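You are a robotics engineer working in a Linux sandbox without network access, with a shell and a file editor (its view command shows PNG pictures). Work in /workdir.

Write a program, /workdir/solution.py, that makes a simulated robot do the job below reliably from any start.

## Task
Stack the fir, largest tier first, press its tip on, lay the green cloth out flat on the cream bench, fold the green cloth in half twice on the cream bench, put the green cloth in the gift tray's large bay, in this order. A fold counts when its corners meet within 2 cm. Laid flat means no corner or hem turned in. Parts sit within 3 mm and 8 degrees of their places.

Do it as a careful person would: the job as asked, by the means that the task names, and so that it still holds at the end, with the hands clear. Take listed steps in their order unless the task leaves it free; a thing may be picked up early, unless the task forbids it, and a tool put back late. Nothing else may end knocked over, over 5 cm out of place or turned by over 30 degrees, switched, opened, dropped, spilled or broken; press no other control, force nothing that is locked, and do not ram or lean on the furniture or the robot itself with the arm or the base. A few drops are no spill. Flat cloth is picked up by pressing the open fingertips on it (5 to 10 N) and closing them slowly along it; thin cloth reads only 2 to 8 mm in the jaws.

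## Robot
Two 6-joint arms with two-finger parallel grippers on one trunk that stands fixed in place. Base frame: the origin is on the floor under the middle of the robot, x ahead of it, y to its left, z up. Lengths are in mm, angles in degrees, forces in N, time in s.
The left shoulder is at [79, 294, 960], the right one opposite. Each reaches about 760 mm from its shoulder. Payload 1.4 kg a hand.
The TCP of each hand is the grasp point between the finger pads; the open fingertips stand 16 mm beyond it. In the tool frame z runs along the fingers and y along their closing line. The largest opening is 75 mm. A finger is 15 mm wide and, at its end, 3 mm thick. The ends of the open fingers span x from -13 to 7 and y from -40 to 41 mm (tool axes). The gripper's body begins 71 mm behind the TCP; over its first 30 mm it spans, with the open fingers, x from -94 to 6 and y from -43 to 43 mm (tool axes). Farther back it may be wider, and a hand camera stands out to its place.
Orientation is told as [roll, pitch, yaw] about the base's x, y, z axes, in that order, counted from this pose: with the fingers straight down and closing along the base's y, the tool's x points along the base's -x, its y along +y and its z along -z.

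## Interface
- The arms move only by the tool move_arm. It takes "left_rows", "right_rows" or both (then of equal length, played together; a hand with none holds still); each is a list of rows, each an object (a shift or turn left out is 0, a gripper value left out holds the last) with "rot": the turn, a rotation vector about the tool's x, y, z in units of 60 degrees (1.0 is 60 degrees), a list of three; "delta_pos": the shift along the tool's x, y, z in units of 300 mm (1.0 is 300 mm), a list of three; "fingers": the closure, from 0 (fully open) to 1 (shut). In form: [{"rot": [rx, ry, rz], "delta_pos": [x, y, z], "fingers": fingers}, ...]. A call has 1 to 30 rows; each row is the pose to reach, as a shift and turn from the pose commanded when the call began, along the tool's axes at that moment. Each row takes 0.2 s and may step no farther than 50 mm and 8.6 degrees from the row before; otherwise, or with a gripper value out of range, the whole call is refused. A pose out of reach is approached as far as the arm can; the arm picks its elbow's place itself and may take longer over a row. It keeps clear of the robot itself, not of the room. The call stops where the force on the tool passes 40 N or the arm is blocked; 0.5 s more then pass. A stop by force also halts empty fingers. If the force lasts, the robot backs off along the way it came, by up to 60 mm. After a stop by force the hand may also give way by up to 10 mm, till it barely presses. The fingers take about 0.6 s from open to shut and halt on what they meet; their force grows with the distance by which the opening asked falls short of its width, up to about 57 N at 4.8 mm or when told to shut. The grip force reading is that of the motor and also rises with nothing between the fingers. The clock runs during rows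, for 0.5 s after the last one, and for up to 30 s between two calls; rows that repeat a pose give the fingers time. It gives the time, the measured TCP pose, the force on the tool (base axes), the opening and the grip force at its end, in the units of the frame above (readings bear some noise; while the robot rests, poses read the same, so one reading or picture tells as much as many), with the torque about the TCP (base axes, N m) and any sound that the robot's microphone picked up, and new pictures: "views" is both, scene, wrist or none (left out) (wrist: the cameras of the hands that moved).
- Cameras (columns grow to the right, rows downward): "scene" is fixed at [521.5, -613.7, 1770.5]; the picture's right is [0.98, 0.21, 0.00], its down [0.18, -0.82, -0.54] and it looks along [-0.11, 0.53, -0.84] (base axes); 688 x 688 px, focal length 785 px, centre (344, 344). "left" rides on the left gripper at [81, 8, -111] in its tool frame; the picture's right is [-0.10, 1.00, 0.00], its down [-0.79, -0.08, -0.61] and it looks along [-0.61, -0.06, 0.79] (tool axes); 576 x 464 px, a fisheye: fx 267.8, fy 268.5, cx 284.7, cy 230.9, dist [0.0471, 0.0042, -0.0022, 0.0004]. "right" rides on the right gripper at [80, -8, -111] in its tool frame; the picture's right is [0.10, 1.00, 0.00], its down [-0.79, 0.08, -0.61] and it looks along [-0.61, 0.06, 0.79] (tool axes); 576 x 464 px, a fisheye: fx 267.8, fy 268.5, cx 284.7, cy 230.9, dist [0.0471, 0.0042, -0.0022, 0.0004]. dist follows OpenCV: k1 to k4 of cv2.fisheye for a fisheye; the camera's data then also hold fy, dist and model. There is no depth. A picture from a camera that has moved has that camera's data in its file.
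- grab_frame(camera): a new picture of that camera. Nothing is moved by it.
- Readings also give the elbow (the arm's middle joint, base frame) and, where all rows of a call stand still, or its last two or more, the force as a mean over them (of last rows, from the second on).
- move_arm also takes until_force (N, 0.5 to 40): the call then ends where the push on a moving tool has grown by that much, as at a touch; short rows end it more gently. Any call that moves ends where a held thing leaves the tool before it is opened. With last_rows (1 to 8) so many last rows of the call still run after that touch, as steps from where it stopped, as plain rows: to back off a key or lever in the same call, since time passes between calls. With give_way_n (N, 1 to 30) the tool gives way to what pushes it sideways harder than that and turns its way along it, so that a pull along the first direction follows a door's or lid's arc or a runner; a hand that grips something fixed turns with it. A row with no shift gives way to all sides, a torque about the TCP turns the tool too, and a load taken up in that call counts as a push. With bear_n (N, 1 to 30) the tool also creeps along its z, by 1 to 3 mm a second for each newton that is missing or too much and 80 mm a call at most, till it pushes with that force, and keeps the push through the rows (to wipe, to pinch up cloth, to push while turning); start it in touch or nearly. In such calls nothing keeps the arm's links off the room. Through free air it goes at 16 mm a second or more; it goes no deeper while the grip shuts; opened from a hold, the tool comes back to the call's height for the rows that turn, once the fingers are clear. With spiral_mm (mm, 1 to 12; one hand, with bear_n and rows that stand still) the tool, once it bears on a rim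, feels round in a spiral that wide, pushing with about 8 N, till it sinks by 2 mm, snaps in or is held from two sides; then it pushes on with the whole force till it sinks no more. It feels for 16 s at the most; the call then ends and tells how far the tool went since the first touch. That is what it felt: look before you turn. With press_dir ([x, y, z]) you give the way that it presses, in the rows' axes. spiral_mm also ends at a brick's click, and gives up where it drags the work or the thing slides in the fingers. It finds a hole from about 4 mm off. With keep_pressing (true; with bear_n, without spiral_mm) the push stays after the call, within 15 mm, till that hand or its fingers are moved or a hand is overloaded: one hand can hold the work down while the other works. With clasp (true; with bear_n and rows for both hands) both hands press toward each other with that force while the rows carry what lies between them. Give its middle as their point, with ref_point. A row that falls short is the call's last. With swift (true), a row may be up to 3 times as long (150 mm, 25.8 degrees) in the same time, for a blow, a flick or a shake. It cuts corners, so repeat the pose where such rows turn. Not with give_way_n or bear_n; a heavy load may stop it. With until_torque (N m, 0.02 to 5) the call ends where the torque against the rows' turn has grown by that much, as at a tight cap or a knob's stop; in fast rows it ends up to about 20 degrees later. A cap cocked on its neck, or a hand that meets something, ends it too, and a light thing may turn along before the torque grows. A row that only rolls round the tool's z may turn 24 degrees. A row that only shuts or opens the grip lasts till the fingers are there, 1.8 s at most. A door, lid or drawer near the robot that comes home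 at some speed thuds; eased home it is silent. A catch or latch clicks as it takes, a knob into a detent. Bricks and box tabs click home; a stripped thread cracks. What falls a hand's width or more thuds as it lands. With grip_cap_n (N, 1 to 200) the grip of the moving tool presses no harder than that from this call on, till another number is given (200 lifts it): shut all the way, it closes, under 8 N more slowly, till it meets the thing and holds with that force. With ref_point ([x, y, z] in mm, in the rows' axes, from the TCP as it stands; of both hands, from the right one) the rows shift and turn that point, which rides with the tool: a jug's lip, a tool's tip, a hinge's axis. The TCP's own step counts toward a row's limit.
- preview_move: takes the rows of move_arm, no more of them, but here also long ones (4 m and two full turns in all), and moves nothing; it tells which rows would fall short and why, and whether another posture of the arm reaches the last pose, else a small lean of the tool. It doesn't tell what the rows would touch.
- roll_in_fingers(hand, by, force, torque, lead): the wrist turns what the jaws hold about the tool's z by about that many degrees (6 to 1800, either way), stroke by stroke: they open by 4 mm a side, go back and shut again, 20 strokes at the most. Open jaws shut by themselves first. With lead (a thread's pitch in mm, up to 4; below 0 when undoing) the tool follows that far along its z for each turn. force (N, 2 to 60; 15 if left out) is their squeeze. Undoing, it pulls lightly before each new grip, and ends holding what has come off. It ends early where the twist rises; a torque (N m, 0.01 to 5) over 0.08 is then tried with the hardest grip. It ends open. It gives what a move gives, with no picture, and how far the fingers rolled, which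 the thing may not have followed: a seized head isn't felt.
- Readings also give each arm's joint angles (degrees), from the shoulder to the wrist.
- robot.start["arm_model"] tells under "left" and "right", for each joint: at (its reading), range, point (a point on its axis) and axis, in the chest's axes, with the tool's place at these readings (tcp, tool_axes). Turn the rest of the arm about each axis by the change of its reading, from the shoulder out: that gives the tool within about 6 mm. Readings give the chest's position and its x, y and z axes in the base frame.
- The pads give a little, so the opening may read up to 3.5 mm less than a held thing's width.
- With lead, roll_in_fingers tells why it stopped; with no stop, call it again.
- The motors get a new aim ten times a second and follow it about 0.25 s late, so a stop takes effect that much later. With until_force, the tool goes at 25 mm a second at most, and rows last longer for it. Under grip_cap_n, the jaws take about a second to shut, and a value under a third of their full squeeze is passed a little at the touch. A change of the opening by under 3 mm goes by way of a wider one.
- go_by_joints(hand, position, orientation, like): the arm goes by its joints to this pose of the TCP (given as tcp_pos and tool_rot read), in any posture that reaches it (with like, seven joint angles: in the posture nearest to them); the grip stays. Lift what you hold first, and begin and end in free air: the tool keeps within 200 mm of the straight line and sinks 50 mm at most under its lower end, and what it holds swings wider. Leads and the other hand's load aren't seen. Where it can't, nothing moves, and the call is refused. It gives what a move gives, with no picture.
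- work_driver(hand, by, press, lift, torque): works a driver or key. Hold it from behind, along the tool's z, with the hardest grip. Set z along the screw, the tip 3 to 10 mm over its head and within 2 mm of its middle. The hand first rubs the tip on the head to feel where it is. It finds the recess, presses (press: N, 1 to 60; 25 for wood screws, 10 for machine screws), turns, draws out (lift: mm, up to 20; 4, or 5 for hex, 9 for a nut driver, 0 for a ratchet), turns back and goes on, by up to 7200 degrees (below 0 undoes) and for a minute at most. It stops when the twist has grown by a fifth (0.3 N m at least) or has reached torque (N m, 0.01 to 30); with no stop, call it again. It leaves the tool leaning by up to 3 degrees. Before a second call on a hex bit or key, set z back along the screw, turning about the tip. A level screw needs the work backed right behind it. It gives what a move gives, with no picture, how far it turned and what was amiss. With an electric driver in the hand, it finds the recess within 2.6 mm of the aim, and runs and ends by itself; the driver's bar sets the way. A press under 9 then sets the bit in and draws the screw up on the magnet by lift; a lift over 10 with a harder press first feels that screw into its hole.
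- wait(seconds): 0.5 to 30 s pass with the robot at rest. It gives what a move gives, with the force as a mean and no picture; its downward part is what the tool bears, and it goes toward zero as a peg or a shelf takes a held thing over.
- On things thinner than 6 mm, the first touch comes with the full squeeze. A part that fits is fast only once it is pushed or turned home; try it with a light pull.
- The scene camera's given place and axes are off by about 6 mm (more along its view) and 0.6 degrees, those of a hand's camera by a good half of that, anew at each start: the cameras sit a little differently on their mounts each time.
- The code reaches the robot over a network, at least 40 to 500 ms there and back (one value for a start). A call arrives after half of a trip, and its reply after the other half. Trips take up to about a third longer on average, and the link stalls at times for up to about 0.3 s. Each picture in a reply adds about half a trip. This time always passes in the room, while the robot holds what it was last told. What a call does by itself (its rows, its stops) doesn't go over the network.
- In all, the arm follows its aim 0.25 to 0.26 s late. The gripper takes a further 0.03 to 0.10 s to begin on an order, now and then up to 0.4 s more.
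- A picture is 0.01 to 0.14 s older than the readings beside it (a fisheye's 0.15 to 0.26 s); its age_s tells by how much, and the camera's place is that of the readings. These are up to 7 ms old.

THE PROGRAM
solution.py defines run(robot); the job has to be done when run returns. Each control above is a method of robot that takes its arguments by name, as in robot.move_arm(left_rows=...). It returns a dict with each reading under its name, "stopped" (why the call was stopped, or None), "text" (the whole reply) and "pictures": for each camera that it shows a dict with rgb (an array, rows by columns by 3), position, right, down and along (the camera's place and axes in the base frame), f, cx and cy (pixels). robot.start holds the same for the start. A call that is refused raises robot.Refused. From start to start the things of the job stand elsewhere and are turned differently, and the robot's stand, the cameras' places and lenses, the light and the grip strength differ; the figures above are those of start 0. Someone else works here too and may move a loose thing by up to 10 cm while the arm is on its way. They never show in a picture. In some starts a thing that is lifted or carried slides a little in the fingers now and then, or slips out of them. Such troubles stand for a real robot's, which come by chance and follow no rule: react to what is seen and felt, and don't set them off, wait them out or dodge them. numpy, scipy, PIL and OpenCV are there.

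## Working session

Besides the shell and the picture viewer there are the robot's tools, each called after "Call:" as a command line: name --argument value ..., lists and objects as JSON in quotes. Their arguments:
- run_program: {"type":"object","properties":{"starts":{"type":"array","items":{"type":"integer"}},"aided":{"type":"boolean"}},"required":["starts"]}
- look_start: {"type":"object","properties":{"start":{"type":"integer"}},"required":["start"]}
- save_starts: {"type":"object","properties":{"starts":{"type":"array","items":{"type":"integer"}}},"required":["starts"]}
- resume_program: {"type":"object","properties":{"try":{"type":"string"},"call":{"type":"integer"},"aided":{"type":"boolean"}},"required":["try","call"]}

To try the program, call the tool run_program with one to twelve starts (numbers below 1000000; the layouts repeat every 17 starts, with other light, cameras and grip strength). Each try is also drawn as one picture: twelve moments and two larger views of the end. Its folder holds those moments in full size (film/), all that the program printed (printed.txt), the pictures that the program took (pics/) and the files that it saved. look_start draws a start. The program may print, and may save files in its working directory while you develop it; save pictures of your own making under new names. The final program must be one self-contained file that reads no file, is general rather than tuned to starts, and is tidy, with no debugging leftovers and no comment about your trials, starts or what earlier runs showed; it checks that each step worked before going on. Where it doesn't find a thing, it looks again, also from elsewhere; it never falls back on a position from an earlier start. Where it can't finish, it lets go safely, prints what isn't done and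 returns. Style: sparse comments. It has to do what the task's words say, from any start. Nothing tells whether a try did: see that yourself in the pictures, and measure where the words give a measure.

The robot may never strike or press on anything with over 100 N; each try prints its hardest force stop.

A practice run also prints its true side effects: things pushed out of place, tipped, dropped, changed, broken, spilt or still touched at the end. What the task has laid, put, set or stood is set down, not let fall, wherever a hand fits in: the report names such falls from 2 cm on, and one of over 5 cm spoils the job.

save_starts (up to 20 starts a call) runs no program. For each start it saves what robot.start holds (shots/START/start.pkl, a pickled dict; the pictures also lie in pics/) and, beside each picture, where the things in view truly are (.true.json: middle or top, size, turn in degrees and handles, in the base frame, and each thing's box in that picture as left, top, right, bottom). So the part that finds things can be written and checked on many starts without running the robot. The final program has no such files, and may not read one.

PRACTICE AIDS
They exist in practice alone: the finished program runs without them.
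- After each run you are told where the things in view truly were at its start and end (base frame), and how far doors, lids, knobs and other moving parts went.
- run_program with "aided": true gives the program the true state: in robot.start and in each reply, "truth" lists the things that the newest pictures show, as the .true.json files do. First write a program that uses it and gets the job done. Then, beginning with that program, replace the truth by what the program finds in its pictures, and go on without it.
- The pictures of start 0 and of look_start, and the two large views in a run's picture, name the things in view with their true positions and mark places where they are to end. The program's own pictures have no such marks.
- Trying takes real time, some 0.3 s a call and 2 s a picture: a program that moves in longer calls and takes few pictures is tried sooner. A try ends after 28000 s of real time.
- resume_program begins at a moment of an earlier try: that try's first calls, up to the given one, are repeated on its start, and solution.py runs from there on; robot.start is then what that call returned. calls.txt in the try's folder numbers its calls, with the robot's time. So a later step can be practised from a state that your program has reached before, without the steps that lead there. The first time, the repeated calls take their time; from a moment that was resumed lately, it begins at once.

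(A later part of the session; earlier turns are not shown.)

View /workdir/runs/078_start321/film.png

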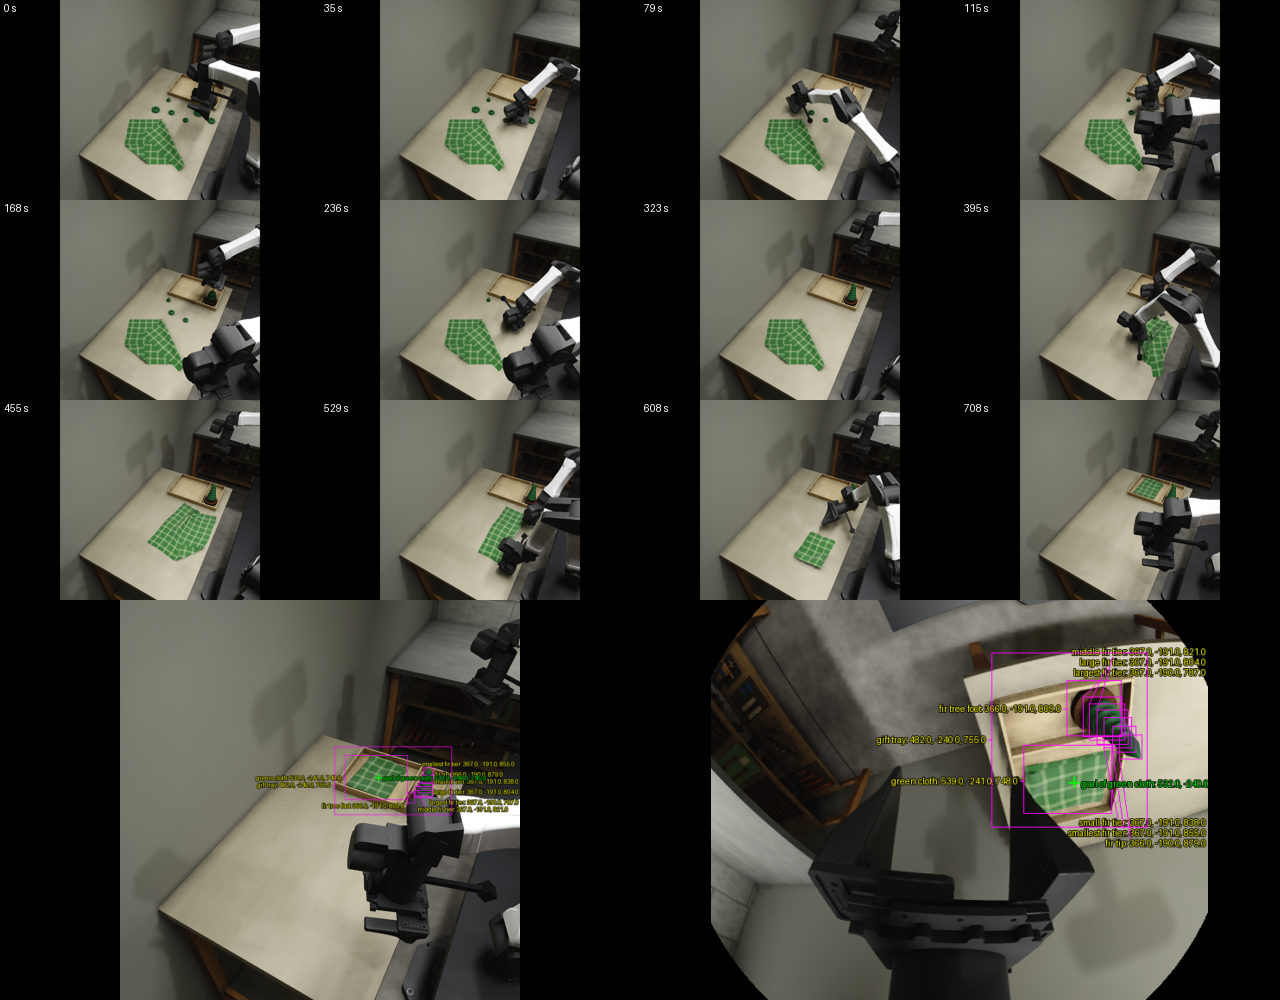

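```bash
cd /workdir/dev; python3 - <<'E'
import cv2,glob,numpy as np
rows=[]
for s,ns in ((318,(10,19,22,25,28,32)),(326,(58,68,71,74,77,81)),(322,(9,10,19,21,27,29)),(324,(10,12,13,39,43,46))):
    r=[]
    for n in ns:
        im=cv2.resize(cv2.imread(f'/workdir/runs/078_start{s}/pics/{n:03d}_right.png')[110:390,130:450],(272,238)); cv2.putText(im,f'{s}:{n}',(3,14),0,.5,(0,0,255),1); r.append(im)
    rows.append(np.hstack(r))
cv2.imwrite('a.jpg',np.vstack(rows))
E
grep -n "def mount" -A62 ../src/e_fir.py | grep -v '#dev' | cut -c1-170
```

```text
255:    def mount(self, part, seat):
256-        cell, hand = self.cell, self.cell.right
257-        if part not in cell.parts:
258-            return False
259-        heights = (BENCH_Z, BENCH_Z + 45, BENCH_Z + 80)
260-        R = self.best_attitude(hand, part, cell.parts[part], self.THREADING_LEANS, heights, 50)[1]
261-        if R is None:
262-            if not self.fetch(part):
263-                return False
264-            R = self.best_attitude(hand, part, cell.parts[part], self.THREADING_LEANS, heights, 50)[1]
265-        held = R is not None and self.pick_up(hand, part, R)
266-        return held and self.thread(hand, part, held, seat)
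267-
268-    def fetch(self, part):
269-        """Bring a part that lies awkwardly to a free place where the right hand can take it."""
270-        cell = self.cell
271-        heights = (BENCH_Z, BENCH_Z + 45)
272-        ways = [(*self.best_attitude(hand, part, cell.parts[part], self.FETCHING_LEANS + self.THREADING_LEANS, heights), hand)
273-                for hand in cell.hands]
274-        _, R, hand = max(ways, key=lambda way: way[0] + 3 * (way[2] is cell.right))
275-        if R is None:
276-            self.nudge(part)
277-            return False
278-        cell.warm_up(hand)
279-        spot, there = self.free_place(hand, part, np.degrees(np.arcsin(-R[2, 0])), cell.parts[part])
281-        return self.pick_up(hand, part, R) and self.put_down(hand, part, spot, there)
282-
283-    def nudges(self, hand, part):
284-        """Ways for a shut hand to push a part along the bench, as (merit, hand, poses)."""
285-        cell, centre = self.cell, self.cell.parts[part]
286-        others = np.array([[*other, each.radius] for each, other in cell.parts.items() if each is not part] + [[*cell.post, 0]])
287-        radial = bearing(centre - SHOULDER[hand.side][:2])
288-        for veer in range(-175, 180, 10):
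289-            way, aim = heading(radial + veer), centre + 4 * heading(radial)
290-            goal = centre + 35 * way
291-            room = min(tray_gap(np.array([[*goal, BENCH_Z, 0]]), cell.tray), *norm(others[:, :2] - goal) - others[:, 2]) - part.radius
292-            if room < 3 or not cell.on_bench(goal, part.radius + 15):
293-                continue
294-            for lean in range(0, 76, 5):
295-                R = attitude(radial, lean) @ turn([0, 0, np.copysign(90, veer)])
296-                poses = [(at(aim + (s - part.radius) * way, BENCH_Z + z), R) for s, z in ((-20, 45), (-20, 1), (28, 1), (20, 45))]
297-                if (min(slack(hand.side, *hand.roughly(*pose)) for pose in poses) > 1
298-                        and all(cell.clearance(hand, *pose, 0, without, alone=True) > 2
299-                                for pose, without in zip(poses, (None, None, centre, centre)))):
300-                    far = min(norm(goal - shoulder[:2]) for shoulder in SHOULDER.values())
301-                    yield min(room, 30) - np.abs(far - 380) - 0.1 * lean, hand, poses
302-                    break
303-
304-    def nudge(self, part):
305-        """Push a part that cannot be grasped where it stands a little way."""
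306-        cell, centre = self.cell, self.cell.parts[part]
307-        options = [option for hand in cell.hands for option in self.nudges(hand, part)]
308-        if not options:
309-            return
310-        _, hand, poses = max(options, key=lambda option: option[0])
312-        cell.warm_up(hand)
313-        cell.make_way(cell.other(hand))
314-        cell.travel(hand, *poses[0], 0, views='wrist')
315-        self.note_parts(cell.glance(hand), centre)
316-        if norm(cell.parts.get(part, 0) - centre) < 12:
317-            offset = cell.press({hand: poses[1]}, 2)[hand][0] - poses[1][0]
```

View /workdir/dev/a.jpg

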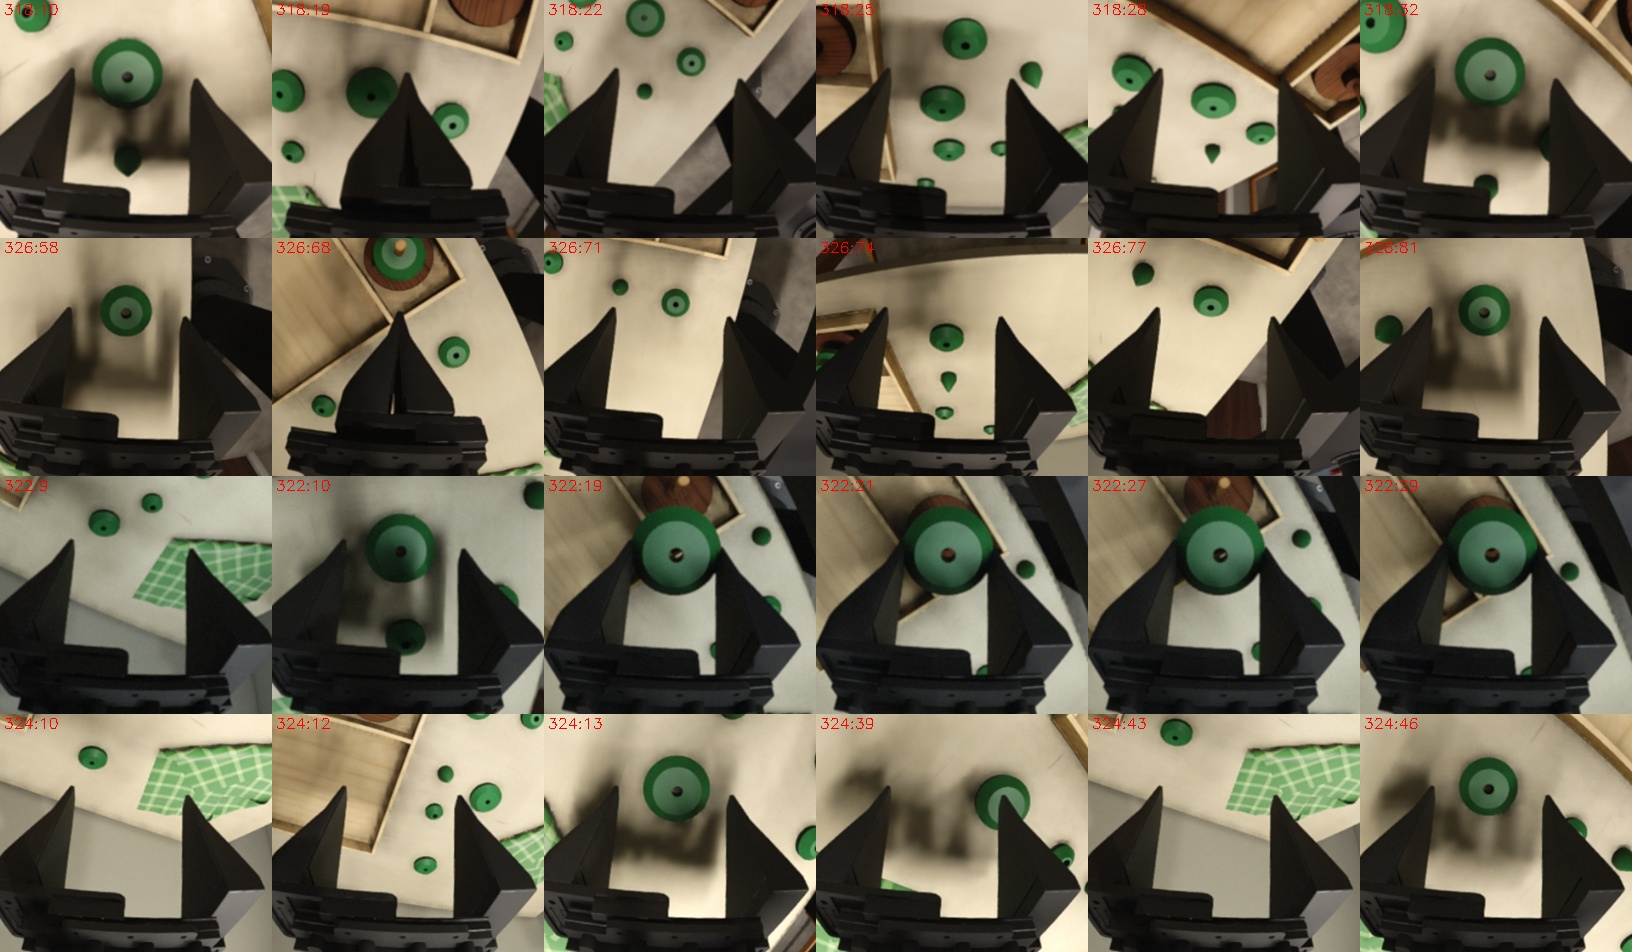

